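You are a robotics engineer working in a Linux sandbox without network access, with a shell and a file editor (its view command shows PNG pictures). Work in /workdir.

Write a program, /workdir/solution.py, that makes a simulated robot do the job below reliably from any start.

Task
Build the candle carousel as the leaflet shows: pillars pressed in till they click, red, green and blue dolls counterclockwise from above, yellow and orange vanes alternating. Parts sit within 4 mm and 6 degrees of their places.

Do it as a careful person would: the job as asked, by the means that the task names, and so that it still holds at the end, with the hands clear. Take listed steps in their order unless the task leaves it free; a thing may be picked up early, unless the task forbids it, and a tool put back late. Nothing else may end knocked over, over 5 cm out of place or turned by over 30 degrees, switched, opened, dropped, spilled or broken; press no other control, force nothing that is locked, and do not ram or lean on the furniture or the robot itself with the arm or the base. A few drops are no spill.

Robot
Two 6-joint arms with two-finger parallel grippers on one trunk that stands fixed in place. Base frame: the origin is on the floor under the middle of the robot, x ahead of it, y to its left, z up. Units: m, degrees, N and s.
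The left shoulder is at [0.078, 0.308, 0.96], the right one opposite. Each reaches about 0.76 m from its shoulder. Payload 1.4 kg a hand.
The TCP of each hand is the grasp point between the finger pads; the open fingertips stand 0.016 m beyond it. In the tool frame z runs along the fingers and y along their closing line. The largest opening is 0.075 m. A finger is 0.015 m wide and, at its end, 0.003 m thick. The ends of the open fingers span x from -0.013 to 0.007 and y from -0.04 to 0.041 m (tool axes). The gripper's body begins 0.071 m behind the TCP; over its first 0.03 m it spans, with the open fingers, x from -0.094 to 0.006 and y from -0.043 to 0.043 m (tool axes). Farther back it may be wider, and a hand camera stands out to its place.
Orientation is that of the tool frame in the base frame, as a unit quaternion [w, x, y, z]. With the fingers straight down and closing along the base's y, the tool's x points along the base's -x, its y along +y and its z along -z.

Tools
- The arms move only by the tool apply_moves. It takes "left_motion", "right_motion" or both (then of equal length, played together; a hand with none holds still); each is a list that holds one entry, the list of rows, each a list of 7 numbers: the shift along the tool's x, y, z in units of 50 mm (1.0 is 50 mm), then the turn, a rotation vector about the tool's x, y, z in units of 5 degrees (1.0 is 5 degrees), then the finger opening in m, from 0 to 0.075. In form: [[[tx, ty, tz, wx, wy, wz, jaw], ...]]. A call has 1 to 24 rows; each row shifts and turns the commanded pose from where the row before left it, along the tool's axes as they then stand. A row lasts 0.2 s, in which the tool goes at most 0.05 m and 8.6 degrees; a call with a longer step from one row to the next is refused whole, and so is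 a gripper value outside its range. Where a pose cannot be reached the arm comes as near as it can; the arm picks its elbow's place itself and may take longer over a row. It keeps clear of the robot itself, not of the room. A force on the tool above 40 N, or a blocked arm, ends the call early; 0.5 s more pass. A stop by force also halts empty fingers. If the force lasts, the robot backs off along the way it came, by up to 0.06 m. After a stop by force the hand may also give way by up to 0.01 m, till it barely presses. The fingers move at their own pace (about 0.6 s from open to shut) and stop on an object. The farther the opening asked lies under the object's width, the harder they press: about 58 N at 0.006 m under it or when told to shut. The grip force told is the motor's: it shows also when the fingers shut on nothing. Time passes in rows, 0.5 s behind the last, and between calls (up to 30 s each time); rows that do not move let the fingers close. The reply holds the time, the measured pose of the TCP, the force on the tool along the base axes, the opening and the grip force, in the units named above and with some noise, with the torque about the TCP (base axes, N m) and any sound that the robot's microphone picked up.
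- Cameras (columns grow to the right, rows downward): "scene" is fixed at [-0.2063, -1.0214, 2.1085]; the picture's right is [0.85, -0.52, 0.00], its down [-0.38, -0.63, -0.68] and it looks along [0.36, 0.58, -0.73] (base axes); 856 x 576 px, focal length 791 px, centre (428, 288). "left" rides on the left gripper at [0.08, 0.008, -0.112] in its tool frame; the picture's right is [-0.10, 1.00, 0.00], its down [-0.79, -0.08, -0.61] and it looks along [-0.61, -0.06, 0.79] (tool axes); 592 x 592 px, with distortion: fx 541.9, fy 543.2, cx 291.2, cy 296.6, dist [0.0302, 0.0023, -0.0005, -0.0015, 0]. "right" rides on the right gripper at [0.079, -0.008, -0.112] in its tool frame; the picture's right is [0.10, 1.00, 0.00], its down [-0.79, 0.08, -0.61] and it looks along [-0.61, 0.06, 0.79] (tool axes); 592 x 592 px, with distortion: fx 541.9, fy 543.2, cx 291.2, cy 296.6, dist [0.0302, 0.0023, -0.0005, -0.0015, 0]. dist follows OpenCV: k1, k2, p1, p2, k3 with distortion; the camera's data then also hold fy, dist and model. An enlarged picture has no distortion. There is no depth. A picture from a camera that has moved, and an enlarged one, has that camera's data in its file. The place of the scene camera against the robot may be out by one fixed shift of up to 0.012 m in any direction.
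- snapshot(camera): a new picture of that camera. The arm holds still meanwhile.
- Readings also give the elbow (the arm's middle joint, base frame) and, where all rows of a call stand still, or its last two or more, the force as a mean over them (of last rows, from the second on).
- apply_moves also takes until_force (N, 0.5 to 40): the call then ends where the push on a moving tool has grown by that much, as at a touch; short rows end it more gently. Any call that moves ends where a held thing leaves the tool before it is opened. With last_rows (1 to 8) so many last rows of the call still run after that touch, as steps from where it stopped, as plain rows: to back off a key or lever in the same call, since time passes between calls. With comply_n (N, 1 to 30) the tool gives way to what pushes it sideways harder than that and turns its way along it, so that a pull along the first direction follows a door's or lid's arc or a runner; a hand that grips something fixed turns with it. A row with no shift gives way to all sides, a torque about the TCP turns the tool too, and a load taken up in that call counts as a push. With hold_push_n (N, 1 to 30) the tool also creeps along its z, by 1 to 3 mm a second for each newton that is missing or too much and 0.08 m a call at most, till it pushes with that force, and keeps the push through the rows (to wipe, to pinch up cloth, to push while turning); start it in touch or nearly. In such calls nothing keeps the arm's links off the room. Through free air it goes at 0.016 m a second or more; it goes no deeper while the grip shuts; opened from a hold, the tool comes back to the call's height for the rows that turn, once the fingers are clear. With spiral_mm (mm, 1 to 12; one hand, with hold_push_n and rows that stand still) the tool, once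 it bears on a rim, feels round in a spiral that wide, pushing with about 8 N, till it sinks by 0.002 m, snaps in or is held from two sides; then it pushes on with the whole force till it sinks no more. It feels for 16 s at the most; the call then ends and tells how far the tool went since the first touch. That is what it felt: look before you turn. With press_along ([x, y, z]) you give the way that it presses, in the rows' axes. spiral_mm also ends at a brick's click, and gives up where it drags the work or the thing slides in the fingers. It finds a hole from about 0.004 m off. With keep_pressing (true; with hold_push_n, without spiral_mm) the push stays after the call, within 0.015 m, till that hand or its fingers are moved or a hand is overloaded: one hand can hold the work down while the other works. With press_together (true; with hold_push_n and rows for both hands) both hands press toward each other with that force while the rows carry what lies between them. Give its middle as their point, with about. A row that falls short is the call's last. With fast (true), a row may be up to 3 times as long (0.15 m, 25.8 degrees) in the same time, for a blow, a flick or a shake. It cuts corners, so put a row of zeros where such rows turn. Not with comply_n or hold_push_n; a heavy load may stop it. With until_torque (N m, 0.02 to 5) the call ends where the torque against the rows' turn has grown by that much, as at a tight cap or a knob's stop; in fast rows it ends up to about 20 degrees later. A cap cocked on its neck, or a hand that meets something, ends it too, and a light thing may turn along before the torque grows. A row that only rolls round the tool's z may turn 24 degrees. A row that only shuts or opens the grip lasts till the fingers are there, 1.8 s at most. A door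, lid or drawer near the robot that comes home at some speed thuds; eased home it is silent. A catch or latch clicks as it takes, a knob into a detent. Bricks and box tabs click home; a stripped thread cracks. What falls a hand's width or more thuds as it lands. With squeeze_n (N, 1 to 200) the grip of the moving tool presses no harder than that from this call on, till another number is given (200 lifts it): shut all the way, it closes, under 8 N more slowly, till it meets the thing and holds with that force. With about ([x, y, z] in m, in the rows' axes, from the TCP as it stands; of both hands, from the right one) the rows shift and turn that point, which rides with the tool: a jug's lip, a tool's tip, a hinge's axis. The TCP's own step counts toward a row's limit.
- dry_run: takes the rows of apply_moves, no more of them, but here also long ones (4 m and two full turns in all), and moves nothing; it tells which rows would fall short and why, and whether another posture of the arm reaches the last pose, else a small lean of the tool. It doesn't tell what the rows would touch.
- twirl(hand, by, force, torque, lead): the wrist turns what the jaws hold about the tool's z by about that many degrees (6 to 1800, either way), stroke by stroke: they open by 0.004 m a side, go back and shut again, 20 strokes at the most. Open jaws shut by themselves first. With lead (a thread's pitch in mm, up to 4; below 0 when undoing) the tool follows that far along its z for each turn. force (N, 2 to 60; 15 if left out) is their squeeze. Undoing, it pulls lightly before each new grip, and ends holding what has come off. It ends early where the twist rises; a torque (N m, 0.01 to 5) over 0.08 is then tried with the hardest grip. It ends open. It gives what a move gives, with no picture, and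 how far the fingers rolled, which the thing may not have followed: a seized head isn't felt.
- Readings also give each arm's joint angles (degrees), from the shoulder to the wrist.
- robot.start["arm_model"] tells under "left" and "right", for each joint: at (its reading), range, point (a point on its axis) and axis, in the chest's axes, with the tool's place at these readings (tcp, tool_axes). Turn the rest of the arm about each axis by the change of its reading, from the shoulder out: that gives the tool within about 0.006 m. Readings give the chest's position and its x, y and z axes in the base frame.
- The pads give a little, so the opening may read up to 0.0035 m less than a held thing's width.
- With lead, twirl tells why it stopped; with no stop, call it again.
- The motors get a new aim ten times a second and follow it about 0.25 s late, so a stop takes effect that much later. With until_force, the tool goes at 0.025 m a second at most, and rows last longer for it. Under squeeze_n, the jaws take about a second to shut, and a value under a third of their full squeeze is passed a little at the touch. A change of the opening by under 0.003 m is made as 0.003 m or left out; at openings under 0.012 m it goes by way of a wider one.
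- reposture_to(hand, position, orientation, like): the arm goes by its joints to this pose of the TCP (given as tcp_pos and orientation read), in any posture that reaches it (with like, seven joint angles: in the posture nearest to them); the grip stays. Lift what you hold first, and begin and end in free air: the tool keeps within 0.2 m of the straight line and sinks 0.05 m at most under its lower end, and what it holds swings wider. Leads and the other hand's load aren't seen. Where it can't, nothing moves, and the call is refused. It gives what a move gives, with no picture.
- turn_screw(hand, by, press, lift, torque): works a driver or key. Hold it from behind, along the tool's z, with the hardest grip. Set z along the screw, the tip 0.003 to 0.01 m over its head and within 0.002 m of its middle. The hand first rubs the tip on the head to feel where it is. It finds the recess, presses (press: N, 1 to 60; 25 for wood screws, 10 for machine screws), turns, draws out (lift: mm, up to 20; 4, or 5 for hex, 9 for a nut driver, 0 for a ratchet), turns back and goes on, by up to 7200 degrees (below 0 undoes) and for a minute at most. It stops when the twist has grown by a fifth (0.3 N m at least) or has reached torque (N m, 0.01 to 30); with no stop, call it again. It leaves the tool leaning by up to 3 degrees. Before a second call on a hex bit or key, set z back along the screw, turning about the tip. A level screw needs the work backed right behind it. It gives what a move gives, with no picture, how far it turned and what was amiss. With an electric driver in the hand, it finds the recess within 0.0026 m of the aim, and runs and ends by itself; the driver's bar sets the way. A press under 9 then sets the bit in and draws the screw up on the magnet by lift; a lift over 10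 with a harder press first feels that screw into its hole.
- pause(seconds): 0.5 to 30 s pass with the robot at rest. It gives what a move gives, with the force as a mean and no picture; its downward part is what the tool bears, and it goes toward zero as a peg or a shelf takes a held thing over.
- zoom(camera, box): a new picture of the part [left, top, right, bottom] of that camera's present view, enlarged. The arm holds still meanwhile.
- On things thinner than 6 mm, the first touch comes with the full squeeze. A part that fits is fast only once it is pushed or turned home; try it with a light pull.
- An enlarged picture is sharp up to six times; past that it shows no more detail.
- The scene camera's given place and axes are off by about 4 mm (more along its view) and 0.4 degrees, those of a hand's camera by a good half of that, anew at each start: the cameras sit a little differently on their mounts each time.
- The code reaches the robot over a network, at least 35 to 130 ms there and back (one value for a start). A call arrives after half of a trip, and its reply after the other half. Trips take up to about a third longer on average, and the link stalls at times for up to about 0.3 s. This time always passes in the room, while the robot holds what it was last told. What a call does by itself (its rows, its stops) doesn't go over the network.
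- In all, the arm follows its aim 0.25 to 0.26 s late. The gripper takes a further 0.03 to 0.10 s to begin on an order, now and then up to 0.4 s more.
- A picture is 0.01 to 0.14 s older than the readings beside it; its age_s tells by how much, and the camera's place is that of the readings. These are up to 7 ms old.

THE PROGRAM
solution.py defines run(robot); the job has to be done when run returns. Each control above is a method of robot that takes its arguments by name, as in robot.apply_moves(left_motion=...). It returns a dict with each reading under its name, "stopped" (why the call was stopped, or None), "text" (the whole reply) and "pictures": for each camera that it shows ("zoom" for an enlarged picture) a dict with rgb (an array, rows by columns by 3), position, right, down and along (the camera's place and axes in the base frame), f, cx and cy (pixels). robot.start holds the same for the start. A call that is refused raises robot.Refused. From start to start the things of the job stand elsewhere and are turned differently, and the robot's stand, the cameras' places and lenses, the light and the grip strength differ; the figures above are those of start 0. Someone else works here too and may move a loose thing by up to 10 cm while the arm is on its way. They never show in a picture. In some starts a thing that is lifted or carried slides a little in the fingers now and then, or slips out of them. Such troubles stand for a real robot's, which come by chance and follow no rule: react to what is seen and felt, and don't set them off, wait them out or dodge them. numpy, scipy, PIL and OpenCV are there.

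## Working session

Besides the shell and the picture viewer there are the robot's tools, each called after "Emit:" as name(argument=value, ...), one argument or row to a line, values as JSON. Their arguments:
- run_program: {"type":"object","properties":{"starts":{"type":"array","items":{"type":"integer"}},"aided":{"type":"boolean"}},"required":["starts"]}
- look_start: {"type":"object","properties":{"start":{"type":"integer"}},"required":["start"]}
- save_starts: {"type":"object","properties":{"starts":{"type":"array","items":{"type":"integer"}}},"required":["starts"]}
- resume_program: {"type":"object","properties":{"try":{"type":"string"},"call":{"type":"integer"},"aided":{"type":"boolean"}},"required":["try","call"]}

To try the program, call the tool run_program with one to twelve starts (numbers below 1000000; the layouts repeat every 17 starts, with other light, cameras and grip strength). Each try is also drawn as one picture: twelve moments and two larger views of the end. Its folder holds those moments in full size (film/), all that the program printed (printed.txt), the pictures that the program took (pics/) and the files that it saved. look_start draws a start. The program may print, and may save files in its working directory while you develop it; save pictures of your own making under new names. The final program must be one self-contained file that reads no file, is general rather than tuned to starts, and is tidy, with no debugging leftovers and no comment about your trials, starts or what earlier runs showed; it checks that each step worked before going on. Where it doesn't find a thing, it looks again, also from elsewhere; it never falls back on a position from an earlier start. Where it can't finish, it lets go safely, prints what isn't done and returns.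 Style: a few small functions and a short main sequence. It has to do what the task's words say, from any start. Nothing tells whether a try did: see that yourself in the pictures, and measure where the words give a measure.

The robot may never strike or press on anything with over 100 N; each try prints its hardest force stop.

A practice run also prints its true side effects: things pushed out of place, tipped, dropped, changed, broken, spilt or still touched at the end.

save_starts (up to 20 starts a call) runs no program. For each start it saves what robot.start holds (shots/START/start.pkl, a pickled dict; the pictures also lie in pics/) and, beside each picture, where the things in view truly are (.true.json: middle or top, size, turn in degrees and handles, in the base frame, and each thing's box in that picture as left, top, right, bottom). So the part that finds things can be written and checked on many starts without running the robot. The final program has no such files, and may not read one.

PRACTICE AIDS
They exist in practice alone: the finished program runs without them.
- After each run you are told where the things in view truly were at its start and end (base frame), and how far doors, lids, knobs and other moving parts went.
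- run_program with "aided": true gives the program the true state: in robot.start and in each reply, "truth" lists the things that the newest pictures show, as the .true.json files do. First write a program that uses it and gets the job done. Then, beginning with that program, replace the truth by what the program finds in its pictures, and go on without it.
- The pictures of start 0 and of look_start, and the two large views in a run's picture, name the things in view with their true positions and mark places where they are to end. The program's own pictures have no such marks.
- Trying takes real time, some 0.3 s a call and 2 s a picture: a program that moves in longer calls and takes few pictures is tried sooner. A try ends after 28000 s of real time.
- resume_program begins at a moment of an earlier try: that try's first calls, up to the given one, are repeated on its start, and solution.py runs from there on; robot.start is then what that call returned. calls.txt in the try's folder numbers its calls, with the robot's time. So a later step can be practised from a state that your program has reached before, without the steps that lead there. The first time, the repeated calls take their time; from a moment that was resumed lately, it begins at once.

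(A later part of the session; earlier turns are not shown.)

View /tmp/v/a.png

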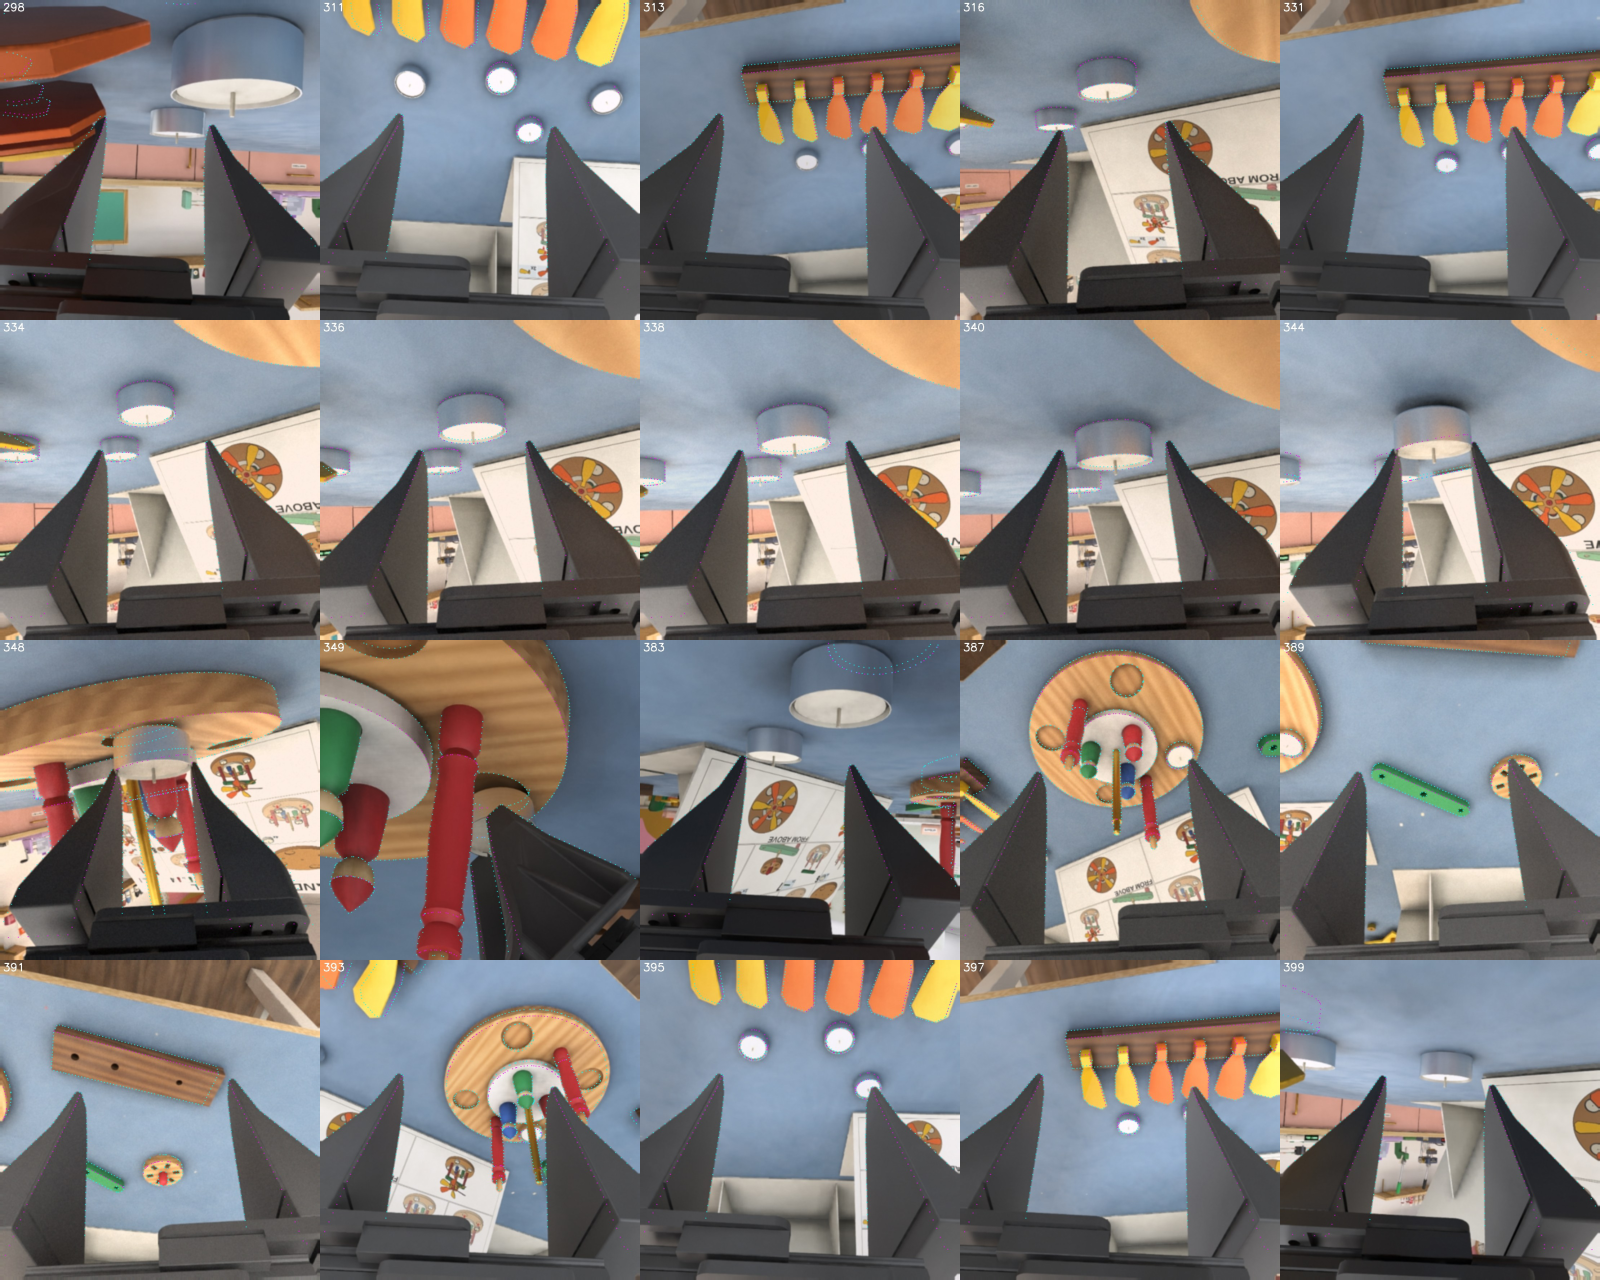

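```bash
cd /workdir; cat src/d_arm.py
```

```text
# ---------------------------------------------------------------- the arms

JOINTS = [0, 1, 3, 4, 5, 6]
SLACK = np.array([0.2, 0.3, 0.3, 0.3, 0.25, 0.25]) * DEG
FRICTION = np.array([0.3, 1.4, 1.2, 1.15, 1.0, 0.8]) * DEG
SWING = np.array([0.7, 1.1, 1.5, 1.8, 1.6, 1.4]) * DEG
SHOULDER = np.eye(6)[1]
STIFFNESS = np.array([80, 80, 80, 20, 10, 10])
ELBOW_LEAST = 30 * DEG
OPEN = 0.075
GUARD = box(range(-160, 71, 23), range(-110, 111, 22), range(-260, 81, 34)) * MM  # the room that a hand wants to itself


class Failed(Exception):
    """A step did not work."""


def tool_pose(point, heading, tilt):
    """The tool at a point, its fingers leaning from straight down toward the heading."""
    return pose(point, UP * heading) @ pose(turn=[0, np.pi - tilt, 0])


def shifted(frame, shift):
    return pose(shift) @ frame


class Chain:
    """Kinematics of one arm, for many postures at once."""

    def __init__(self, start, side):
        model, chest = start["arm_model"][side], np.array(start["chest position"])
        self.at, self.limits = np.radians(model["at"])[JOINTS], np.radians(model["range"])[JOINTS].T
        self.limits[0, 2] = ELBOW_LEAST
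        self.points, self.axes = np.array(model["point"])[JOINTS] + chest, unit(np.array(model["axis"])[JOINTS])
        self.tool = pose(model["tcp"] + chest, rotvec(np.array(model["tool_axes"]).T))
        self.screws = np.zeros((6, 4, 4))
        self.screws[:, :3, :3] = np.cross(np.eye(3), self.axes[:, None])
        self.screws[:, :3, 3] = np.cross(self.points, self.axes)

    def forward(self, q):
        """The tool's pose and its Jacobian."""
        angles = (q - self.at)[..., None, None]
        links = np.eye(4) + np.sin(angles) * self.screws + (1 - np.cos(angles)) * (self.screws @ self.screws)
        for k in range(1, 6):
            links[..., k, :, :] = links[..., k - 1, :, :] @ links[..., k, :, :]
        frame = links[..., 5, :, :] @ self.tool
        axes = (links[..., :3, :3] @ self.axes[..., None])[..., 0]
        points = (links[..., :3, :3] @ self.points[..., None])[..., 0] + links[..., :3, 3]
        return frame, np.concatenate([np.cross(axes, frame[..., None, :3, 3] - points), axes], -1).swapaxes(-1, -2)

    def within(self, q):
        """The nearest posture that leaves each joint some room."""
        return np.clip(q, self.limits[0] + 4 * DEG, self.limits[1] - 4 * DEG)

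    def inverse(self, frames, near=None):
        """Joint angles for these poses, and whether each is reached."""
        q = np.broadcast_to(np.radians([0, 40, 80, 30, 90, 0]) if near is None else near, frames.shape[:-2] + (6,))
        for _ in range(30):
            now, jacobian = self.forward(q)
            error = np.concatenate([frames[..., :3, 3] - now[..., :3, 3],
                                    rotvec(frames[..., :3, :3] @ now[..., :3, :3].swapaxes(-1, -2))], -1)
            if np.abs(error).max() < 1e-6:
                break
            turned_over = jacobian.swapaxes(-1, -2)
            step = np.linalg.solve(turned_over @ jacobian + 1e-5 * np.eye(6), turned_over @ error[..., None])[..., 0]
            q = np.clip(q + step / np.maximum(1, np.abs(step).max(-1, keepdims=True) / 0.4), *self.limits)
        return q, np.abs(error).max(-1) < 1e-4


class Friction:
    """How far each motor's aim has to run ahead of its joint: a sag that wanders and a drag, learnt from the moves."""
    WANDER, SCATTER = np.array([0.02, 0.06, 0.13, 0.1, 0.04, 0.02]) * DEG, np.array([0.08, 0.15, 0.25, 0.25, 0.12, 0.12]) * DEG

    def __init__(self):
        self.lag, self.doubt = np.c_[np.zeros(6), FRICTION], np.zeros((6, 2, 2))
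        self.forget(20, 0.2)

    def forget(self, moves, share=0.0):
        self.doubt = self.doubt + np.c_[moves * self.WANDER ** 2, (share * FRICTION) ** 2][..., None] * np.eye(2)

    def lead(self, ways=0.0):
        return self.lag[:, 0] + self.lag[:, 1] * ways

    def learn(self, ways, leads):
        terms = np.c_[np.abs(ways), ways]
        shared = (self.doubt @ terms[..., None])[..., 0]
        gain = shared / ((shared * terms).sum(1) + self.SCATTER ** 2)[:, None]
        self.lag = self.lag + gain * (leads - self.lead(ways)).clip(-1.5 * DEG, 1.5 * DEG)[:, None]
        self.lag[:, 1] = self.lag[:, 1].clip(0.6 * FRICTION, 1.4 * FRICTION)
        self.doubt = self.doubt - gain[..., None] * shared[:, None]


class Offsets(Node):
    """Six joint errors."""

    def correct(self, step):
        self.local = self.local + step


class Arm(Offsets):
    """The true tool frame of one arm: the joint readings plus a lasting bias and a passing slack."""

    def __init__(self, world, robot, side):
        super().__init__(world, None, np.zeros(6), SLACK)
        self.bias = Offsets(world, None, np.zeros(6), np.array([1.2, 1.5, 1.5, 2, 2, 2]) * DEG)
        self.robot, self.side, self.chain = robot, side, Chain(robot.start, side)
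        self.q, self.jaw, self.clicked = self.chain.at, OPEN, False
        self.held = self.source = None  # the part in the hand; the tool's pose as it was taken, and how it lay
        self.friction, self.sign = Friction(), 1 if side == "left" else -1
        self.fingers = [Thing(world, "finger", finger_shape(side), self) for side in (-1, 1)]
        self.read(robot.start)
        self.aim, self.commanded = self.q, self.chain.forward(self.q)[0]
        picture = self.lens = robot.start["pictures"][side]
        self.mount = inv(self.commanded) @ self.camera_pose(picture)
        self.camera = Node(world, self, self.mount, spread(2, 2.5, 0.2, 0.2))
        grey = picture["rgb"][-80:].mean((0, 1))  # the gripper's body fills the picture's lower edge
        self.camera.gains = np.float32(grey.min() / grey / 255)
        self.parts = self.fingers + [Thing(world, "palm", PALM, self),
                                     Thing(world, "camera", camera_shape(self.mount), self.camera, inv(self.mount))]
        for part in self.parts:
            part.found = True

    @property
    def true(self):
        return self.q + self.bias.local + self.local

    @property
    def frame(self):
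        return self.chain.forward(self.true)[0]

    def twists(self, about):
        frame, jacobian = self.chain.forward(self.true)
        jacobian[:3] += np.cross(jacobian[3:].T, about - frame[:3, 3]).T
        out = np.zeros((6, len(self.world.cov)))
        out[:, self.terms] = out[:, self.bias.terms] = jacobian
        return out

    @staticmethod
    def camera_pose(picture):
        return pose(picture["position"], rotvec(np.c_[picture["right"], picture["down"], picture["along"]]))

    def shake(self, keep):
        """Forgets all but these shares of what is known about the slack."""
        self.local = self.local * keep
        self.world.cov[self.terms] *= keep[:, None]
        self.world.cov[:, self.terms] *= keep
        self.loosen(SLACK * np.sqrt(1 - keep ** 2))

    def moved_to(self, q):
        """Takes new joint readings; the slack is the less known the farther the joints went."""
        travel, self.q = np.abs(q - self.q), q
        self.shake(np.exp(-travel / (4 * DEG) - travel.max() / (30 * DEG)))
        self.bias.loosen(np.full(6, 0.04 * DEG * np.sqrt(travel.max())))
        self.friction.forget(1 + travel.max() / (5 * DEG), 0.1 * np.sqrt(travel.max()))

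    def read(self, reply):
        q = np.radians(reply[self.side + "_joint angles"])[JOINTS]
        frame, jacobian = self.chain.forward(q)
        miss = reply[self.side + "_tcp_pos"] - frame[:3, 3]
        self.moved_to(q + jacobian[:3].T @ np.linalg.solve(jacobian[:3] @ jacobian[:3].T + 0.01 * np.eye(3), miss))
        self.reply, self.gap = reply, reply[self.side + "_finger_gap"]
        self.clicked = self.clicked or any(sound in reply.get("text", "") for sound in ("click", "snap"))
        for finger, side in zip(self.fingers, (-1, 1)):
            finger.local = pose([0, side * self.gap / 2, 0])

    def view(self, point=None):
        """A new picture; with a point, an enlarged one of what lies within 8 cm of it."""
        if point is None:
            return View(self.robot.snapshot(camera=self.side)["pictures"][self.side], self.camera)
        x, y, depth = carry(inv(self.camera.frame), point)
        scale, size = self.lens["f"] / depth, len(self.lens["rgb"])
        half = int(np.clip(0.08 * scale, 50, size / 2))
        x, y = np.clip([self.lens["cx"] + scale * x, self.lens["cy"] + scale * y], half, size - half).astype(int).tolist()
        return View(self.robot.zoom(camera=self.side, box=[x - half, y - half, x + half, y + half])["pictures"]["zoom"], self.camera)

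    def send(self, aims, jaw=None, **options):
        """Gives the motors these joint aims, one a row, and then a new opening. Tells whether all ran without a stop."""
        rows, last, before = [], self.commanded, self.aim
        for aim in np.clip(aims, self.chain.limits[0] + 0.5 * DEG, self.chain.limits[1] - 0.5 * DEG):
            whole = inv(last) @ self.chain.forward(aim)[0]
            count = int(1 + max(np.linalg.norm(whole[:3, 3]) / 0.044, np.linalg.norm(rotvec(whole[:3, :3])) / (7.5 * DEG)))
            for q in np.linspace(before, aim, count + 1)[1:]:
                frame = self.chain.forward(q)[0]
                step, last = inv(last) @ frame, frame
                rows.append((q, frame, [*(step[:3, 3] / 0.05).tolist(), *(rotvec(step[:3, :3]) / (5 * DEG)).tolist(), self.jaw]))
            before = aim
        if jaw is not None:
            self.jaw = float(jaw)
            rows.append((before, last, [0] * 6 + [self.jaw]))
        for k in range(0, len(rows), 24):
            reply = self.robot.apply_moves(**{self.side + "_motion": [[row for _, _, row in rows[k:k + 24]]]}, **options)
            self.aim, self.commanded, _ = rows[k:k + 24][-1]
            self.read(reply)
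            if reply["stopped"] or "out of reach" in reply["text"]:
                self.start_afresh(not reply["stopped"])
                return False
        return True

    def start_afresh(self, tell=True):
        """Makes the measured pose the commanded one. After a stop the robot has done so itself."""
        self.aim, self.commanded = self.q, self.chain.forward(self.q)[0]
        if tell:
            position, orientation, like = (list(self.reply[self.side + key]) for key in ("_tcp_pos", "_orientation", "_joint angles"))
            self.read(self.robot.reposture_to(hand=self.side, position=position, orientation=orientation, like=like))

    def bear(self, force, q):
        """The extra aim with which the joints press straight down with this force."""
        return -force * self.chain.forward(q)[1][..., 2, :] / STIFFNESS

    def follow(self, postures, force=None):
        """Goes through these true postures, one a row, pressing down with a force. With none, it learns the friction."""
        start, lead = self.q, self.friction.lead
        qs = np.r_[[start], np.array(postures) - (self.true - start)]
        ways = np.array(list(accumulate(np.diff(qs, axis=0), lambda way, step: np.where(np.abs(step) > 0.02 * DEG, np.sign(step), way),
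                                        initial=np.zeros(6))))[1:]
        rows = np.minimum(np.arange(len(ways) + (3 if force else 2)), len(ways) - 1)
        rising = np.minimum(np.arange(1, len(rows) + 1) / 3, 1)[:, None]
        aims = (qs[1:] + lead(ways))[rows] + rising * self.bear(force or 0, qs[1:][rows])
        if not self.send([start + lead(0.7 * ways[0]), *aims]):
            return False
        ways = ways[-1]
        slid = (((qs[-1] - qs[-5:]) * ways).max(0) > 0.4 * DEG) | ((qs[-1] - self.q) * ways > 0.1 * DEG)
        log('      J', ((self.q - qs[-1]) / DEG * 100).round().astype(int), (ways * slid).astype(int), force, side=self.side, data=(self.q, self.aim, ways * slid, force, qs))
        if force is None and np.abs(self.q - qs[-1]).max() > 5 * DEG:
            self.start_afresh()
            return False
        if force is None:
            self.friction.learn(ways * slid, self.aim - self.q)
        return True

    def posture(self, frames):
        """True joint angles for true tool poses, and whether each can be reached with some room to spare."""
        q, reached = self.chain.inverse(frames)
        read = q - self.bias.local
        return q, reached & (self.chain.within(read) == read).all(-1)

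    def glide(self, *frames, step=0.005, force=None):
        """Goes straight through tool poses that lie close together."""
        postures, place = [self.true], self.place
        for frame in frames:
            goal, reached = self.chain.inverse(frame, postures[-1])
            if not reached:
                raise Failed("a pose is out of reach")
            length = max(np.linalg.norm(frame[:3, 3] - place), np.abs(goal - postures[-1]).max() * 0.1, 1e-6)
            postures += list(np.linspace(postures[-1], goal, int(np.ceil(length / step)) + 1)[1:])
            place = frame[:3, 3]
        return self.follow(postures[1:], force)

    def nudge(self, turns):
        """Turns joints by less than they would slip from rest: they swing back and come anew, always from one side."""
        back = np.minimum(turns - SWING, 0) * (turns != 0)
        self.follow([self.true + back + (turns - back) * share for share in (0, 0, 0.35, 0.7, 1)])

    def set_jaw(self, opening, **options):
        """Eases off any push, and then moves the fingers."""
        self.send([self.q + self.friction.lead()] * 3, opening, **options)


# ---------------------------------------------------------------- keeping clear

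def obstacles(arm, but=()):
    """Points on all other things, each where it was last known to be."""
    return np.vstack([carry(thing.frame, thing.shape.skin) for thing in arm.world.things
                      if not thing.hangs_on(arm) and thing not in but])


def hand_shapes(arm, opening=None):
    """The shapes that ride on the tool, each with its pose there."""
    shapes = [(thing.shape, inv(arm.frame) @ thing.frame) for thing in arm.world.things
              if thing.hangs_on(arm) and thing not in arm.fingers]
    return shapes + [(finger.shape, finger.local if opening is None else pose([0, side * opening / 2, 0]))
                     for finger, side in zip(arm.fingers, (-1, 1))]


def clearance(arm, postures, points, shapes, far=0.05, floor=TABLE):
    """For each posture, the least distance of the hand, its load and the wrist from these points and the table."""
    out = np.full(len(postures), far)
    for group, qs in ((shapes, postures), ([(WRIST, np.eye(4))], postures * [1, 1, 1, 1, 1, 0])):
        hulls = [(carry(local, corners), planes @ inv(local)) for shape, local in group for corners, planes in shape.hulls]
        every = np.vstack([corners for corners, _ in hulls])
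        bounds = [(corners.min(0), corners.max(0)) for corners, _ in hulls]
        for k, frame in enumerate(arm.chain.forward(qs)[0]):
            placed = carry(frame, every)
            out[k] = min(out[k], placed[:, 2].min() - floor)
            near = carry(inv(frame), inside(points, placed.min(0) - out[k], placed.max(0) + out[k]))
            for (low, high), (_, planes) in zip(bounds, hulls):
                close = inside(near, low - max(out[k], 0), high + max(out[k], 0))
                if len(close):
                    out[k] = min(out[k], np.maximum(depth_outside(planes, close), np.maximum(low - close, close - high).max(1)).min())
    return out


def inside(points, low, high):
    for axis in (2, 1, 0):
        points = points[(points[:, axis] > low[axis]) & (points[:, axis] < high[axis])]
    return points


def leg(arm, start, end, points, shapes, least):
    """The rows of a straight move of the joints, the shorter the less room there is; None if it is blocked."""
    ends = arm.chain.forward(np.array([start, end]))[0][:, :3, 3]
    length = max(np.linalg.norm(ends[1] - ends[0]), 0.25 * np.abs(end - start).max(), 1e-4)
    done, rows = 0.0, []
    while done < 1:
        posture = start + done * (end - start)
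        room = clearance(arm, posture[None], points, shapes)[0]
        if room < least(posture):
            return None
        done = min(1.0, done + np.clip(0.7 * room, 0.004, 0.035) / length)
        rows.append(start + done * (end - start))
    return rows


def route(arm, start, goal, points, shapes):
    """Rows from one posture to another that keep clear of the points: out, across and in. None if there are none."""
    ends, random = arm.chain.forward(np.array([start, goal]))[0], np.random.default_rng()
    room = np.minimum(clearance(arm, np.array([start, goal]), points, shapes), 0.008) - 1.5 * MM

    def least(posture):
        away = np.linalg.norm(ends[:, :3, 3] - arm.chain.forward(posture)[0][:3, 3], axis=1)
        return min(0.015, (room + 0.12 * np.maximum(away - 0.06, 0)).min())

    def branches(ways, attempt):
        """More ways out: first up from the end; then on from where the known ones lead, by the shoulder or at random."""
        stems = ways[-16:] if attempt == 1 else [ways[k] for k in random.integers(len(ways), size=16)]
        vias = np.array([stem[-1] for stem in stems])
        frames = arm.chain.forward(vias)[0]
        if attempt == 0:
            back = unit(frames[0, :3, 0] * [1, 1, 0])
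            frames[:, :3, 3] += [(UP + out * back) * up * random.uniform(0.9, 1.1)
                                 for up in (0.04, 0.09, 0.15, 0.22) for out in (-0.3, 0, 0.4, 0.8)]
        else:
            frames[:, :3, 3] += random.normal(0.03 * UP, 0.04, (len(stems), 3))
            frames = frames @ [pose(turn=random.normal(0, 10 * DEG, 3)) for _ in stems]
        vias = vias - SHOULDER * 14 * DEG if attempt == 1 else arm.chain.inverse(frames)[0]
        vias = arm.chain.within(vias - arm.bias.local) + arm.bias.local
        legs = [leg(arm, stem[-1], via, points, shapes, least) for stem, via in zip(stems, vias)]
        return [stem + rows for stem, rows in zip(stems, legs) if rows]

    outs, ins, tried, best = [[start]], [[goal]], set(), None
    for attempt in range(12):
        outs, ins = outs + branches(outs, attempt), ins + branches(ins, attempt)
        pairs = sorted((len(first + last) + np.abs(first[-1] - last[-1]).max() * 0.25 / 0.035, a, b)
                       for a, first in enumerate(outs) for b, last in enumerate(ins) if (a, b) not in tried)
        for length, a, b in pairs[:170]:
            tried.add((a, b))
            middle = not (best and length >= 0.85 * len(best)) and leg(arm, outs[a][-1], ins[b][-1], points, shapes, least)
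            if middle:
                rows = outs[a][1:] + middle + ins[b][-2::-1]
                best = min(best or rows, rows, key=len)
        if best:
            return best


def travel(arm, frame, jaw=None):
    """Takes the tool to a pose along a free way; the fingers take a new opening once they are there."""
    goal, reached = arm.chain.inverse(frame)
    points, shapes, guard = obstacles(arm), hand_shapes(arm, None if arm.held else arm.jaw), carry(arm.other.frame, GUARD)
    if clearance(arm, np.array([arm.true, goal]), guard, shapes, floor=0).min() > 0.015:
        points = np.vstack([points, guard])
    rows = reached and route(arm, arm.true, goal, points, shapes)
    if not rows:
        raise Failed("no free way for the %s arm" % arm.side)
    if not arm.follow(rows[:-1] + [(rows[-1] + ([arm.true] + rows)[-2]) / 2, rows[-1]]):
        raise Failed("the %s arm was stopped on its way" % arm.side)
    if jaw not in (None, arm.jaw):
        arm.set_jaw(jaw)
```

```bash
cd /workdir; cat src/e_kit.py src/f_plan.py
```

```text
# ---------------------------------------------------------------- finding the parts

HAND = "finger", "palm", "camera"


class Loose(Thing):
    """A thing that stands on the table, and the patch of colour by which it is picked out."""

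    def __init__(self, world, name, shape, patch, yaws=(0,), period=None, slip=8, ahead=0):
        super().__init__(world, name, shape)
        self.patch, self.yaws, self.period, self.slip, self.ahead = patch, yaws, period, slip, ahead
        self.drift = spread(1, yaw=0.5 * bool(period or len(yaws) > 1))


class Kit:
    """The robot's arms and all the parts."""

    def __init__(self, robot):
        world = self.world = World()
        self.arms = self.left, self.right = Arm(world, robot, "left"), Arm(world, robot, "right")
        self.left.other, self.right.other = self.right, self.left
        turns = np.array([0, -20, 20, -40, 40, -60, 60, -80, 80])
        self.base = Loose(world, "base", BASE, ("wood", 20, 100, 0.55), [-90], 180, 25)
        self.holder = Loose(world, "holder", HOLDER, ("white", 34, 55, 0.55), turns - 90, slip=12)
        self.rack = Loose(world, "rack", RACK, ("vane", 35, 100, 0.18), turns[:5], slip=40, ahead=50)
        self.bridge = Loose(world, "bridge", BRIDGE, ("green", 15, 40, 0.3), turns - 90, slip=35)
        self.hub = Loose(world, "hub", HUB, ("wood", 16, 39, 0.55), period=60)
        self.dolls = [Loose(world, colour + " doll", doll_shape(colour), (colour, 26, 18, 0.35)) for colour in ("red", "green", "blue")]
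        self.lights = [Loose(world, "tea light", LIGHT, ("white", 15, 18, 0.55), slip=4) for _ in range(4)]
        self.turntable = Thing(world, "turntable", TURNTABLE, self.holder, spot(0, 0, HOLDER_TOP), spread(0.3, 0.4, 0.4))
        self.pillars = [Thing(world, "pillar", PILLAR, self.holder, spot(x, 0, HOLDER_TOP), spread(0.4, 0.4, 0.7)) for x in (150, 95)]
        self.vanes = [Thing(world, "vane", vane_shape("vane"), self.rack, spot(0, y, RACK_TOP) @ pose(turn=[0, DEG, 0]),
                            spread(0.4, 0.4, 1, 1)) for y in range(125, -126, -50)]
        self.tints = np.zeros(6)

    def missing(self):
        return [thing for thing in self.world.things if thing.parent is None and not thing.found]


def candidates(view, thing):
    """Places in a picture that have the thing's colour and that no other known thing accounts for."""
    places, eye = view.blobs(*thing.patch), view.camera.place
    ground = eye + (places - eye) * (TABLE + 2 * MM - eye[2]) / (places[:, 2:] - eye[2])
    others = [other for other in view.world.things if other.found and not other.hangs_on(thing)]
    return places[~view.hidden(ground, view.project(ground), others)]


def guesses(view, thing, near):
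    """Frames at which to look for a loose thing, each with how far it may lie from there."""
    places = [place for place in candidates(view, thing)
              if near is None or np.linalg.norm((place - near)[:2]) < 0.13 + thing.ahead * MM]
    known = thing.place.any()
    yaws = [yaw_of(thing.frame)] if known and len(thing.family()) > 1 else np.radians(thing.yaws)
    frames = [(pose([*place[:2], TABLE], UP * yaw) @ spot(-thing.ahead, 0, 0), thing.slip * MM) for yaw in yaws for place in places[:3]]
    return frames + [(pose([*thing.place[:2], TABLE], UP * yaw_of(thing.frame)), 0.04)] * int(known and thing.slip > 10)


def seek(view, thing, near=None):
    """Looks for a loose thing anywhere in a picture, or within a hand's width of a place."""
    world, family = view.world, thing.family()
    before, known, best = world.save(), thing.found, (0.52 if thing.place.any() and len(family) > 1 else 0.62, None)
    for member in family:
        member.found = True
    for frame, slip in guesses(view, thing, near):
        world.restore(before)
        thing.hang(None, frame, spread(100, 0.1, 0.05, 5 * (len(thing.yaws) > 1 or len(family) > 1)))
        if view.shows(family) < 0.5 or (view.fit(thing, 0.35, family, slip) or 0) < 0.35:
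            continue
        if thing.period and len(family) == 1:
            view.spin(thing, thing.period / 2)
        thing.loosen(3 * thing.drift)
        share = view.fit(thing, 0.35, family) or 0
        if share > best[0] and view.shows(family) > 0.65:
            best = share, world.save()
        if best[0] > 0.7:
            break
    world.restore(best[1] or before)
    for member in family:
        member.found = known or best[1] is not None
    return best[1] is not None


def track(view, wanted=(), others=None):
    """Fits the wanted things, and before them the others that the picture shows well. Gives the share seen of each."""
    things = [thing for thing in others or view.world.things if thing.found and thing.name not in HAND and thing not in wanted]
    sizes = {thing: view.outline(thing)[3].sum() for thing in things}
    things = [thing for thing in sorted(things, key=sizes.get, reverse=True)
              if sizes[thing] > 100 or (sizes[thing] > 20 and view.shows([thing]) > 0.6)]
    for thing in wanted:
        if thing.spun and view.fit(thing, 0.35):
            view.spin(thing, thing.spun)
            thing.loosen(2 * thing.drift + spread(0, yaw=1))
            thing.spun = 0
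    return {thing: view.fit(thing, 0.5 if thing in wanted else 0.55) or 0 for thing in things + list(wanted)}


def lookout(arm, x, y):
    """A tool pose high over this place, looking outward from the shoulder and as steeply down as the arm allows."""
    shoulder = arm.chain.points[0]
    frames = np.array([tool_pose([x, y, 1.01], np.arctan2(y - shoulder[1], x - shoulder[0]), tilt * DEG) for tilt in range(4, 50, 2)])
    return frames[arm.posture(frames)[1].argmax()]


def survey(kit):
    """Looks over the table from above until every part is found."""
    for places in (((0.38, 0.12), (0.43, 0.32), (0.27, 0.36)), ((0.42, 0.2), (0.4, 0.48), (0.25, 0.22))):
        for arm in kit.arms:
            for x, y in places * (not arm.held):
                travel(arm, lookout(arm, x, arm.sign * y))
                view = arm.view()
                view.fit(arm.fingers[0], 0.65, arm.fingers)
                track(view)
                for thing in kit.missing():
                    if isinstance(thing, Loose):
                        seek(view, thing)
                kit.tints += [view.tint(vane) if vane.found else 0 for vane in kit.vanes]
        if not kit.missing() and (np.abs(kit.tints) > 20).sum() >= 5:
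            return
    raise Failed("not found: " + ", ".join(thing.name for thing in kit.missing()))


# ---------------------------------------------------------------- choosing grasps

ROUND = [spot(0, 0, 0, yaw) for yaw in range(0, 360, 12)]
TILTS = np.arange(8, 53, 4) * DEG
BACK = spot(0, 0, -45)
HOVER = 0.017


class Grip:
    """How a kind of part is held: the fingertips' height over its origin, its width there, how much wider the jaws
    open, how deep it goes into its seat (all in mm), the squeeze (N), and the places and headings for the hand."""

    def __init__(self, tips, width, play, depth, squeeze, sites=ROUND):
        self.tips, self.width, self.opening, self.depth = tips * MM, width * MM, (width + play) * MM, depth * MM
        self.squeeze, self.sites = squeeze, sites
        upright = [tool_pose(UP * (tips + 6.1 * np.sin(tilt) + 6 * np.cos(tilt)) * MM, 0, tilt) @ spot(0, 0, -10) for tilt in TILTS]
        self.holds = np.array(sites)[:, None] @ np.array(upright)  # the tool's poses in the part's frame, by site and tilt


POCKET_WALLS = [spot(0, 0, 0, yaw) @ spot(0, side * 113.8, 0) for yaw in range(45, 360, 90) for side in (-1, 1)]
GRIPS = {"base": Grip(15.2, 8.2, 16, 0, 200, POCKET_WALLS), "turntable": Grip(108, 9.2, 24, 14, 40),
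         "doll": Grip(9, 26, 18, 5, 20), "pillar": Grip(78, 17, 20, 13, 200), "tea light": Grip(7, 38, 14, 5, 30),
         "bridge": Grip(3, 26, 22, 43, 40, [spot(0, 0, 0), spot(0, 0, 0, 180)]),
         "hub": Grip(21, 17.7, 22, 15.4, 30), "vane": Grip(7.5, 12.9, 6, 15, 25, [spot(3, 0, 0)])}
BRIDGE_HOOK = Grip(4, 0, 60, 0, 0, [spot(0, side * 31, 0, side * 90) for side in (-1, 1)])


def grip_of(part):
    return next(grip for name, grip in GRIPS.items() if part.name.endswith(name))


def ease(arm, part, frame, grip, holds, least=1.5 * MM):
    """How good each hold is for taking or leaving a part that stands at this frame: the room round the hand in mm,
    less a toll on awkward postures. Below 0 it is of no use."""
    tools = frame @ holds
    flat = tools.reshape(-1, 4, 4)
    postures, reached = arm.posture(np.array([flat, shifted(flat, UP * (grip.depth + HOVER)), flat @ BACK]))
    points = obstacles(arm, [part] + arm.other.parts)
    points = points[points[:, 2] > frame[2, 3] + grip.tips - 0.5 * MM]
    shapes = [shape for shape in hand_shapes(arm, grip.opening) if shape[0] is not part.shape]
    room = np.where(reached.all(0), 0.012, -1.0)
    for station in postures:
        left = room > least
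        room[left] = np.minimum(room[left], clearance(arm, station[left], points, shapes, 0.012, 0))
    _, _, elbow, _, side, roll = np.degrees(postures[1]).T
    toll = ((side - 90) / 50) ** 2 + (roll / 80) ** 2 + (np.maximum(62 - elbow, 0) / 12) ** 2 + (lean_of(flat) / DEG / 60 - 3) ** 2
    return np.where(room > least, (room - least + MM) / MM / (1 + toll / 3), -1).reshape(tools.shape[:-2])


def appeal(arm, part, holds):
    """From 0 to 1: a hold counts less where the hand's camera cannot see the part, or where one like it has failed."""
    tools, points = part.frame @ holds, obstacles(arm, [part])
    eyes, tips = (tools @ arm.mount)[..., None, :3, 3], tools[..., None, :3, 3]
    sight = eyes + np.linspace(0, 0.85, 20)[:, None] * (tips - eyes)
    room = cKDTree(points[points[:, 2] > tips[..., 2].min()]).query(sight, distance_upper_bound=0.02)[0].min(-1)
    unlike = [np.linalg.norm((tools - tool)[..., :3, :3], axis=(-2, -1)) for tool in part.tried]
    return np.clip((room - 0.003) / 0.01, 0.2, 1) * np.prod([1 - 0.6 * np.exp(-4 * far ** 2) for far in unlike], axis=0)


def best_of(scores):
    """The index of the best score; None if all are of no use."""
    return np.unravel_index(scores.argmax(), scores.shape) if scores.max() > 0 else None


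def choose_grasp(kit, parts, seat):
    """The arm, part and hold that serve best both for taking one of these parts and for leaving it in the seat."""
    grip, scores = grip_of(parts[0]), []
    for arm in kit.arms:
        leaving = ease(arm, parts[0], seat.frame, grip, seat.turns[:, None] @ grip.holds[0]).max(0)
        taking = np.array([ease(arm, part, part.frame, grip, grip.holds) for part in parts])
        both = np.minimum(taking, leaving) + 0.2 * np.maximum(taking, leaving) * ((taking > 0) & (leaving > 0))
        scores.append(both * [appeal(arm, part, grip.holds) for part in parts])
    choice = best_of(np.array(scores))
    log('  plan', choice, np.max(scores))
    return choice and (kit.arms[choice[0]], parts[choice[1]], grip.holds[choice[2:]])


def handiest(kit, parts):
    """Of these parts, the one that is off the table already, or else the one that is easiest to take at a slant."""
    grip = grip_of(parts[0])
    holds = grip.holds[:, TILTS > 42 * DEG]
    return max(parts, key=lambda part: (part.parent is not None, max(
        (ease(arm, part, part.frame, grip, holds) * appeal(arm, part, holds)).max() for arm in kit.arms)))


def way_of(thing, goal):
    """A thing's frames as it goes to the goal: over the table or, in a seat, round its axis."""
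    shift, turn = (goal[:3, 3] - thing.place) * [1, 1, 0] * (thing.parent is None), wrap(yaw_of(goal) - yaw_of(thing.frame))
    count = int(2 + abs(turn) / (15 * DEG) + np.linalg.norm(shift) / 0.03)
    return [shifted(thing.frame, shift * share) @ pose(turn=UP * turn * share) for share in np.linspace(0, 1, count)]


def choose_stroke(kit, thing, grip, way):
    """The free arm and the hold that bring a thing far along a way, and that much of the way. A hold that travels far
    itself is best: it leads the thing, and need not twist it."""
    start, local, sites = thing.frame, thing.local, np.array(grip.sites)
    scores, best = np.array([np.full(grip.holds.shape[:2], -1 if arm.held else np.inf) for arm in kit.arms]), (0, None)
    for done, frame in enumerate(way):
        thing.local = local @ inv(start) @ frame
        for arm, score in zip(kit.arms, scores):
            if score.max() > 0:
                score[score > 0] = np.minimum(score[score > 0], ease(arm, thing, frame, grip, grip.holds[score > 0]))
        travelled = np.linalg.norm(((frame - start) @ sites)[:, :3, 3], axis=1) + done * 0.005
        worth = np.sign(scores) * np.sqrt(np.abs(scores)) * travelled[:, None]
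        if worth.max() > best[0]:
            side, *choice = best_of(worth)
            best = worth.max(), (kit.arms[side], grip.holds[tuple(choice)], way[1:done + 1])
            log('  stroke', done, len(way) - 1, side, choice, scores[(side, *choice)])
    thing.local = local
    if not best[1]:
        raise Failed("the %s cannot be moved on" % thing.name)
    return best[1]


def roomiest(kit, thing, frames, wanted):
    """Of these frames for a thing on the table, the one with the most room round it; else the nearest to the wanted."""
    others = cKDTree(obstacles(kit.left, thing.family() + kit.right.parts))
    return max(frames, key=lambda frame: min(others.query(carry(frame, thing.shape.points))[0].min(), 0.022)
               - 0.2 * np.linalg.norm(frame[:3, 3] - wanted[:3, 3]) - 0.02 * abs(yaw_of(inv(wanted) @ frame)))
```

```bash
cd /workdir; cat src/g_hand.py
```

```text
# ---------------------------------------------------------------- handling

def refit(view, thing, least):
    """Fits a thing that is not quite as expected, allowing it and the hand that holds it ever more to have shifted."""
    tries = []
    for wider in (0, 3, 8):
        before = view.world.save()
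        thing.loosen(thing.drift * wider)
        if isinstance(thing.parent, Arm):
            thing.parent.loosen(SLACK * wider / 4)
        tries.append(((view.fit(thing, least) or 0) - 0.01 * wider, view.world.save()))
        view.world.restore(before)
    share, state = max(tries, key=lambda entry: entry[0])
    if share > least:
        view.world.restore(state)
    return share > least


def look(arm, *wanted, close=None):
    """Takes a picture, and with the other hand one of a point from close, and fits what they show. The wanted things
    may have shifted; each must be seen. Gives the first picture."""
    if arm.held and arm.gap < grip_of(arm.held).width - 6 * MM:
        raise Failed("the %s slipped out of the fingers" % arm.held.name)
    for thing in arm.world.things:
        thing.shake(1 if thing in wanted or thing is wanted[0].root() else 0.1)
    views, unseen = [], set(wanted)
    for eye, point, others in [(arm, None, None), (arm.other, close, wanted[0].root().family())][:1 + (close is not None)]:
        eye.shake(np.full(6, 0.85))
        view = eye.view(point)
        views.append(view)
        shares = track(view, wanted, others)
        for thing in wanted:
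            plain = view.outline(thing)[3].sum() > 60 and (others or thing is arm.held)
            if shares[thing] >= 0.5 or plain and refit(view, thing, 0.45):
                unseen.discard(thing)
    for thing in filter(unseen.__contains__, wanted):
        if not any([refit(view, thing, 0.3 if thing is arm.held else 0.42) for view in views]):
            miss(views[0], thing)
    return views[0]


def miss(view, thing):
    """Deals with a thing that is not where it was: it or its carrier may have been moved a little, or be lost."""
    root = thing.root()
    if root is not thing and refit(view, root, 0.55):
        root = thing
    elif root.parent is None and isinstance(root, Loose) and seek(view, root, root.place) and refit(view, thing, 0.42):
        return
    if not isinstance(root.parent, Arm):
        root.lose()
    raise Failed("the %s is not where it should be" % thing.name)


def park(arm, point=None):
    """Takes an idle hand out of the way, to where its camera looks at this point of the carousel."""
    crowded = point is not None and arm.sign * point[1] > 0.05 and point[2] < TABLE + 0.05
    eye = np.array([0.21, 0.46, 1.0] if crowded else [0.24, 0.38, 1.07]) * [1, arm.sign, 1]
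    way = (WORK_SPOT if point is None else point) - eye
    frame = tool_pose(0 * UP, np.arctan2(way[1], way[0]), np.arctan2(np.hypot(*way[:2]), -way[2]) - 23 * DEG)
    off = np.linalg.norm(arm.camera.place - eye)
    if arm.held:
        travel(arm, lookout(arm, 0.42, arm.sign * 0.3))
    elif off > 0.13 or point is not None and (off > 0.05 or frame[:3, 2] @ arm.frame[:3, 2] < np.cos(5 * DEG)):
        travel(arm, shifted(frame, eye - carry(frame, arm.mount[:3, 3])), OPEN)


def reach(arm, part, grip, hold):
    """Brings the open hand round a part."""
    park(arm.other)
    arm.jaw = grip.opening
    travel(arm, part.frame @ hold @ BACK @ spot(0, 0, -15))
    near_enough = np.clip((grip.opening - grip.width) / 4, 1.5 * MM, 3 * MM)
    expected = part.place
    look(arm, part)
    for stations in ((40, 26), (12,), (0,), (15, 0), (15, 0), (15, 0)):
        if np.linalg.norm(part.place - expected) > 0.02:
            raise Failed("the %s has moved" % part.name)
        arm.glide(*(part.frame @ hold @ spot(0, 0, -back) for back in stations), step=0.003 + stations[-1] * 1e-4)
        look(arm, part)
        goal = part.frame @ hold
        log('   miss', (inv(goal) @ arm.frame)[:3, 3] / MM, rotvec((inv(goal) @ arm.frame)[:3, :3]) / DEG, 'z %.1f' % ((arm.place[2] - goal[2, 3]) / MM))
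        if np.linalg.norm(arm.place - goal[:3, 3]) < near_enough and abs(arm.place[2] - goal[2, 3]) < 1.6 * MM:
            return


def grab(arm, part, grip):
    """Shuts the fingers on a part."""
    arm.set_jaw(0, squeeze_n=grip.squeeze)
    log('   gap %.1f' % (arm.gap / MM))
    if not -4 * MM < arm.gap - grip.width < 2.5 * MM:
        arm.set_jaw(grip.opening)
        raise Failed("the fingers missed the " + part.name)


def rock_out(arm, height):
    """Lifts with a rocking wrist, so that a tenon does not jam in its slot."""
    rows = np.arange(int(height / (0.55 * MM)))
    postures = np.linspace(arm.true, arm.chain.inverse(shifted(arm.frame, UP * height), arm.true)[0], len(rows))
    postures[:, 4] += 0.9 * DEG * np.sin(rows * np.pi / 4)
    arm.follow(postures[1:], 0)


def pick(arm, part, hold):
    """Takes a part and lifts it clear; from then on it rides with the tool."""
    grip, rack = grip_of(part), part.parent if part.parent and part.parent.shape is RACK else None
    part.tried.append(part.frame @ hold)
    reach(arm, part, grip, hold)
    local, keyed = inv(arm.frame) @ part.frame, len(grip.holds) < 3
    grab(arm, part, grip)
    local[1, 3] = 0
    start = arm.frame
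    arm.held, arm.clicked, arm.source = part, False, (start, part.parent, part.local, part.drift)
    part.settle(arm, local, spread(0.3, 0.3, 0.4, 0.4 * keyed))
    part.loosen(3.3 * part.drift)
    if rack:
        rock_out(arm, grip.depth + 0.002)
    else:
        arm.glide(shifted(start, UP * (grip.depth + 0.002)), step=0.003, force=0)
    arm.glide(shifted(start, UP * (grip.depth + HOVER)), force=0)
    arm.friction.forget(5)
    view = look(arm, part)
    if rack and not refit(view, rack, 0.52) and put_back(arm):
        raise Failed("the rack came along with the " + part.name)
    part.tried.clear()


def put_back(arm):
    """Lowers the held part to where it was taken. Lets go if it gets there, else lifts it again; tells which."""
    part, above, (start, *lay) = arm.held, arm.frame, arm.source
    arm.glide(start, step=0.003, force=2)
    if arm.place[2] > start[2, 3] + 6 * MM:
        arm.glide(above, force=0)
        return False
    part.settle(*lay)
    part.root().loosen(4 * part.root().drift)
    let_go(arm, grip_of(part))
    return True


def let_go(arm, grip):
    """Opens the hand and draws it back."""
    arm.held = None
    arm.set_jaw(grip.opening)
    arm.glide(arm.frame @ spot(0, 0, -15), arm.frame @ BACK, step=0.006)


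def drag(arm, thing, way, force=0):
    """Takes a thing that the hand holds or touches through these frames, without lifting it."""
    local, movable, gap = inv(thing.frame) @ arm.frame, thing.parent is None, arm.gap
    if arm.glide(*(frame @ local for frame in way), step=0.008, force=force) and arm.gap > gap - 2 * MM:
        behind = np.clip(arm.chain.inverse(way[-1] @ local, arm.true)[0] - arm.true, -2.5 * DEG, 2.5 * DEG)
        arm.follow([arm.true + behind * share for share in (1, 1.4, 1.8)], force)
    moved = inv(thing.frame) @ arm.frame @ inv(local)
    thing.correct(np.r_[moved[:2, 3] * movable, 0, 0, 0, yaw_of(moved)])
    thing.loosen(spread(10 * movable, yaw=6))
    thing.spun = 40 * (thing.shape in (BASE, TURNTABLE) and len(thing.family()) == 1)


def stroke(kit, thing, grip, goal):
    """Slides or turns a thing toward this frame, as far as one hold allows. A grip with no squeeze only pushes."""
    arm, hold, way = choose_stroke(kit, thing, grip, way_of(thing, goal))
    reach(arm, thing, grip, hold)
    if grip.squeeze:
        grab(arm, thing, grip)
    drag(arm, thing, way, 4 * (thing is kit.base))
    let_go(arm, grip)
    look(arm, thing)


def steer(kit, thing, grip, goal):
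    """Slides or turns a thing, stroke by stroke, to about this frame."""
    for _ in range(7):
        off = inv(thing.frame) @ way_of(thing, goal)[-1]
        log('  left to go', off[:3, 3] / MM, yaw_of(off) / DEG)
        if np.linalg.norm(off[:3, 3]) < 0.013 and abs(yaw_of(off)) < 7 * DEG:
            return
        stroke(kit, thing, grip, goal)
    raise Failed("the %s does not go where it is wanted" % thing.name)


# ---------------------------------------------------------------- putting in

class Seat:
    """The place of a part on its owner. With no period (degrees) the part may face any way. It has to be lined up to
    within the slack (mm) where it meets the rim, and then lies within the play. With a guide, the rim is the shoulder
    of that shaft, which lies by the free way (mm) below its tip."""

    def __init__(self, owner, local, period=None, slack=0.5, play=spread(0.5, 0.3, 0.5, 0.3), guide=None, free=0, clicks=False):
        self.owner, self.local, self.period, self.play, self.guide = owner, local, period and period * DEG, play, guide
        self.slack, self.free, self.clicks = slack * MM, free * MM, clicks
        self.turns = np.array([spot(0, 0, 0, yaw) for yaw in range(0, 360, period or 12)])

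    @property
    def frame(self):
        return self.owner.frame @ self.local

    def facing(self, frame):
        """The seat, turned by whole periods (or freely) so that it faces most like this frame."""
        turn = yaw_of(inv(self.frame) @ frame)
        return self.frame @ pose(turn=UP * (turn - wrap(turn, self.period) if self.period else turn))

    def height(self, part):
        return (inv(self.frame) @ part.frame)[2, 3]

    def rim(self, part):
        return grip_of(part).depth - self.free

    def mouth(self, part):
        """The frame of the part as it meets the rim."""
        frame = shifted(self.facing(part.frame), UP * self.rim(part))
        if self.guide:
            frame[:2, 3] = carry(self.guide.frame, UP * SHAFT_TOP * MM)[:2]
        return frame

    def look(self, arm, part):
        look(arm, self.guide or self.owner, part, close=self.mouth(part)[:3, 3])

    def holds(self, part):
        """Whether the part sits well here."""
        off = inv(self.facing(part.frame)) @ part.frame
        log('   sits', off[:3, 3] / MM, rotvec(off[:3, :3]) / DEG)
        return np.linalg.norm(off[:3, 3]) < 3.2 * MM and np.linalg.norm(rotvec(off[:3, :3])) < 5 * DEG


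def landing(arm, part, goal):
    """The turns of the shoulder and the two wrist bends that land the foot of a held part as at the goal frame, and
    by how much it lands aside if either bend is left out."""
    foot, turns = UP * part.shape.points[:, 2].min(), np.zeros(6)
    for _ in range(3):
        frame, jacobian = arm.chain.forward(arm.true + turns)
        point = carry(frame @ part.local, foot)
        lever = jacobian[:3] + np.cross(jacobian[3:].T, point - frame[:3, 3]).T
        turns[[1, 3, 4]] += np.linalg.solve(lever[:, [1, 3, 4]], carry(goal, foot) - point)
    return turns, np.linalg.norm(lever - np.outer(lever[:, 1], lever[2] / lever[2, 1]), axis=0) * np.abs(turns)


def dip(arm, turn, force=None):
    """Lowers or raises the tool by the shoulder alone: the other joints stay stuck, so the way is known exactly."""
    arm.follow([arm.true + SHOULDER * part for part in np.linspace(0, turn, 2 + int(abs(turn) / (0.35 * DEG)))[1:]], force)


def line_up(arm, part, seat, aside):
    """Brings a held part close over its seat, so that a dip of the shoulder lands it there. Gives that dip."""
    for count in range(22):
        seat.look(arm, part)
        goal = shifted(seat.mouth(part), aside)
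        if np.linalg.norm((goal[:3, 3] - part.place)[:2]) > 0.025:
            raise Failed("the seat of the %s has moved" % part.name)
        turns, misses = landing(arm, part, goal)
        posture = arm.chain.inverse(goal @ inv(part.local), arm.true)[0]
        crooked = np.linalg.norm(rotvec((inv(goal) @ arm.chain.forward(arm.true + turns)[0] @ part.local)[:3, :3]))
        over = part.place[2] - goal[2, 3] - seat.free
        log('   hover', (inv(goal) @ part.frame)[:3, 3] / MM, 'crooked %.1f' % (crooked / DEG), 'turns', np.round(turns / DEG, 2).tolist(), misses[3:5] / MM)
        if crooked > (1 if seat.free else 1.5) * DEG or over > 14 * MM:
            arm.nudge(posture - arm.true - SHOULDER * (seat.free + 7 * MM) / -arm.chain.forward(posture)[1][2, 1])
        elif misses.max() < seat.slack * (1 + count / 15):
            break
        elif over < 2 * MM:
            dip(arm, -0.8 * DEG)
        else:
            arm.nudge(turns * (misses > 0.7 * seat.slack))
    return turns[1]


def wriggle(arm, goal, force):
    """Presses toward a tool pose while the wrist goes round in small circles."""
    centre = arm.chain.inverse(goal, arm.true)[0] - (arm.true - arm.q) + arm.friction.lead(SHOULDER) + arm.bear(force, arm.q)
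    angles = np.arange(13) * np.pi / 3
    size = (1.6 + 0.9 * np.sin(angles / 4)) * DEG
    circle = np.outer(size * np.cos(angles), np.eye(6)[3]) + np.outer(size * np.sin(angles), np.eye(6)[4])
    arm.send([*(centre + circle), centre, centre])


def ease_in(arm, part, seat, aside):
    """Lowers a held part into its seat. Tells whether it got there."""
    dip(arm, line_up(arm, part, seat, aside) + 1.3 * DEG, 0)
    log('   dipped', (inv(seat.frame) @ part.frame)[:3, 3] / MM)
    for attempt in range(4):
        seat.look(arm, part)
        log('   seen', (inv(seat.frame) @ part.frame)[:3, 3] / MM, rotvec((inv(seat.facing(part.frame)) @ part.frame)[:3, :3]) / DEG)
        if seat.height(part) < (5 if seat.clicks else 1.8) * MM:
            return True
        if seat.height(part) > seat.rim(part) - 1 * MM or attempt == 3:
            return False
        goal = seat.facing(part.frame) @ inv(part.local)
        if attempt:
            wriggle(arm, goal, 3)
        else:
            arm.glide(goal, step=0.003, force=3)


def press_home(arm, part):
    for force in (12, 20, 27, 33, 33):
        if not arm.clicked:
            arm.follow([arm.true], force)
            log('   pressed', force, arm.clicked, part.place / MM)
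    if not arm.clicked:
        raise Failed("the %s did not click" % part.name)


def put_in(arm, part, seat):
    """Carries a held part to its seat and puts it in. After a miss it lifts the part and aims a little differently."""
    grip, random, aside = grip_of(part), np.random.default_rng(), np.zeros(3)
    holds = seat.turns @ inv(part.local)
    choice = best_of(ease(arm, part, seat.frame, grip, holds, -2 * MM))
    if choice is None:
        raise Failed("the seat of the %s is out of reach" % part.name)
    park(arm.other, seat.mouth(part)[:3, 3])
    travel(arm, shifted(seat.frame @ holds[choice], UP * (grip.depth + HOVER)))
    part.loosen(3 * part.drift)
    for attempt in range(12):
        if ease_in(arm, part, seat, aside):
            return seat.clicks and press_home(arm, part)
        aside = random.normal(size=3) * [1, 1, 0] * seat.slack * min(attempt / 3, 1.5)
        dip(arm, (grip.depth + 0.007 - seat.height(part)) / arm.chain.forward(arm.q)[1][2, 1])
    raise Failed("the %s did not go in" % part.name)


def leave(arm, part, seat):
    """Lets go of a part in its seat and checks how it sits."""
    part.hang(seat.owner, inv(seat.owner.frame) @ seat.facing(part.frame), seat.play * 2)
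    part.drift, part.spun = seat.play, {TURNTABLE: 60, HUB: 30}.get(part.shape, 0)
    let_go(arm, grip_of(part))
    seat.look(arm, part)
    if not seat.holds(part):
        raise Failed("the %s does not sit well" % part.name)
    part.built_in, part.rest = True, seat.local


def fetch(kit, parts, seat):
    """Takes one of these like parts for the seat, first of all one that sits badly there. Gives the arm and the part."""
    for arm in kit.arms:
        if arm.held in parts:
            return arm, arm.held
    parts = [part for part in parts if not part.built_in]
    grasp = choose_grasp(kit, [part for part in parts if part.parent is seat.owner] or parts, seat)
    if grasp is None:
        raise Failed("no grasp for the " + parts[0].name)
    pick(*grasp)
    return grasp[:2]


def install(kit, parts, seat):
    arm, part = fetch(kit, parts, seat)
    put_in(arm, part, seat)
    leave(arm, part, seat)
```

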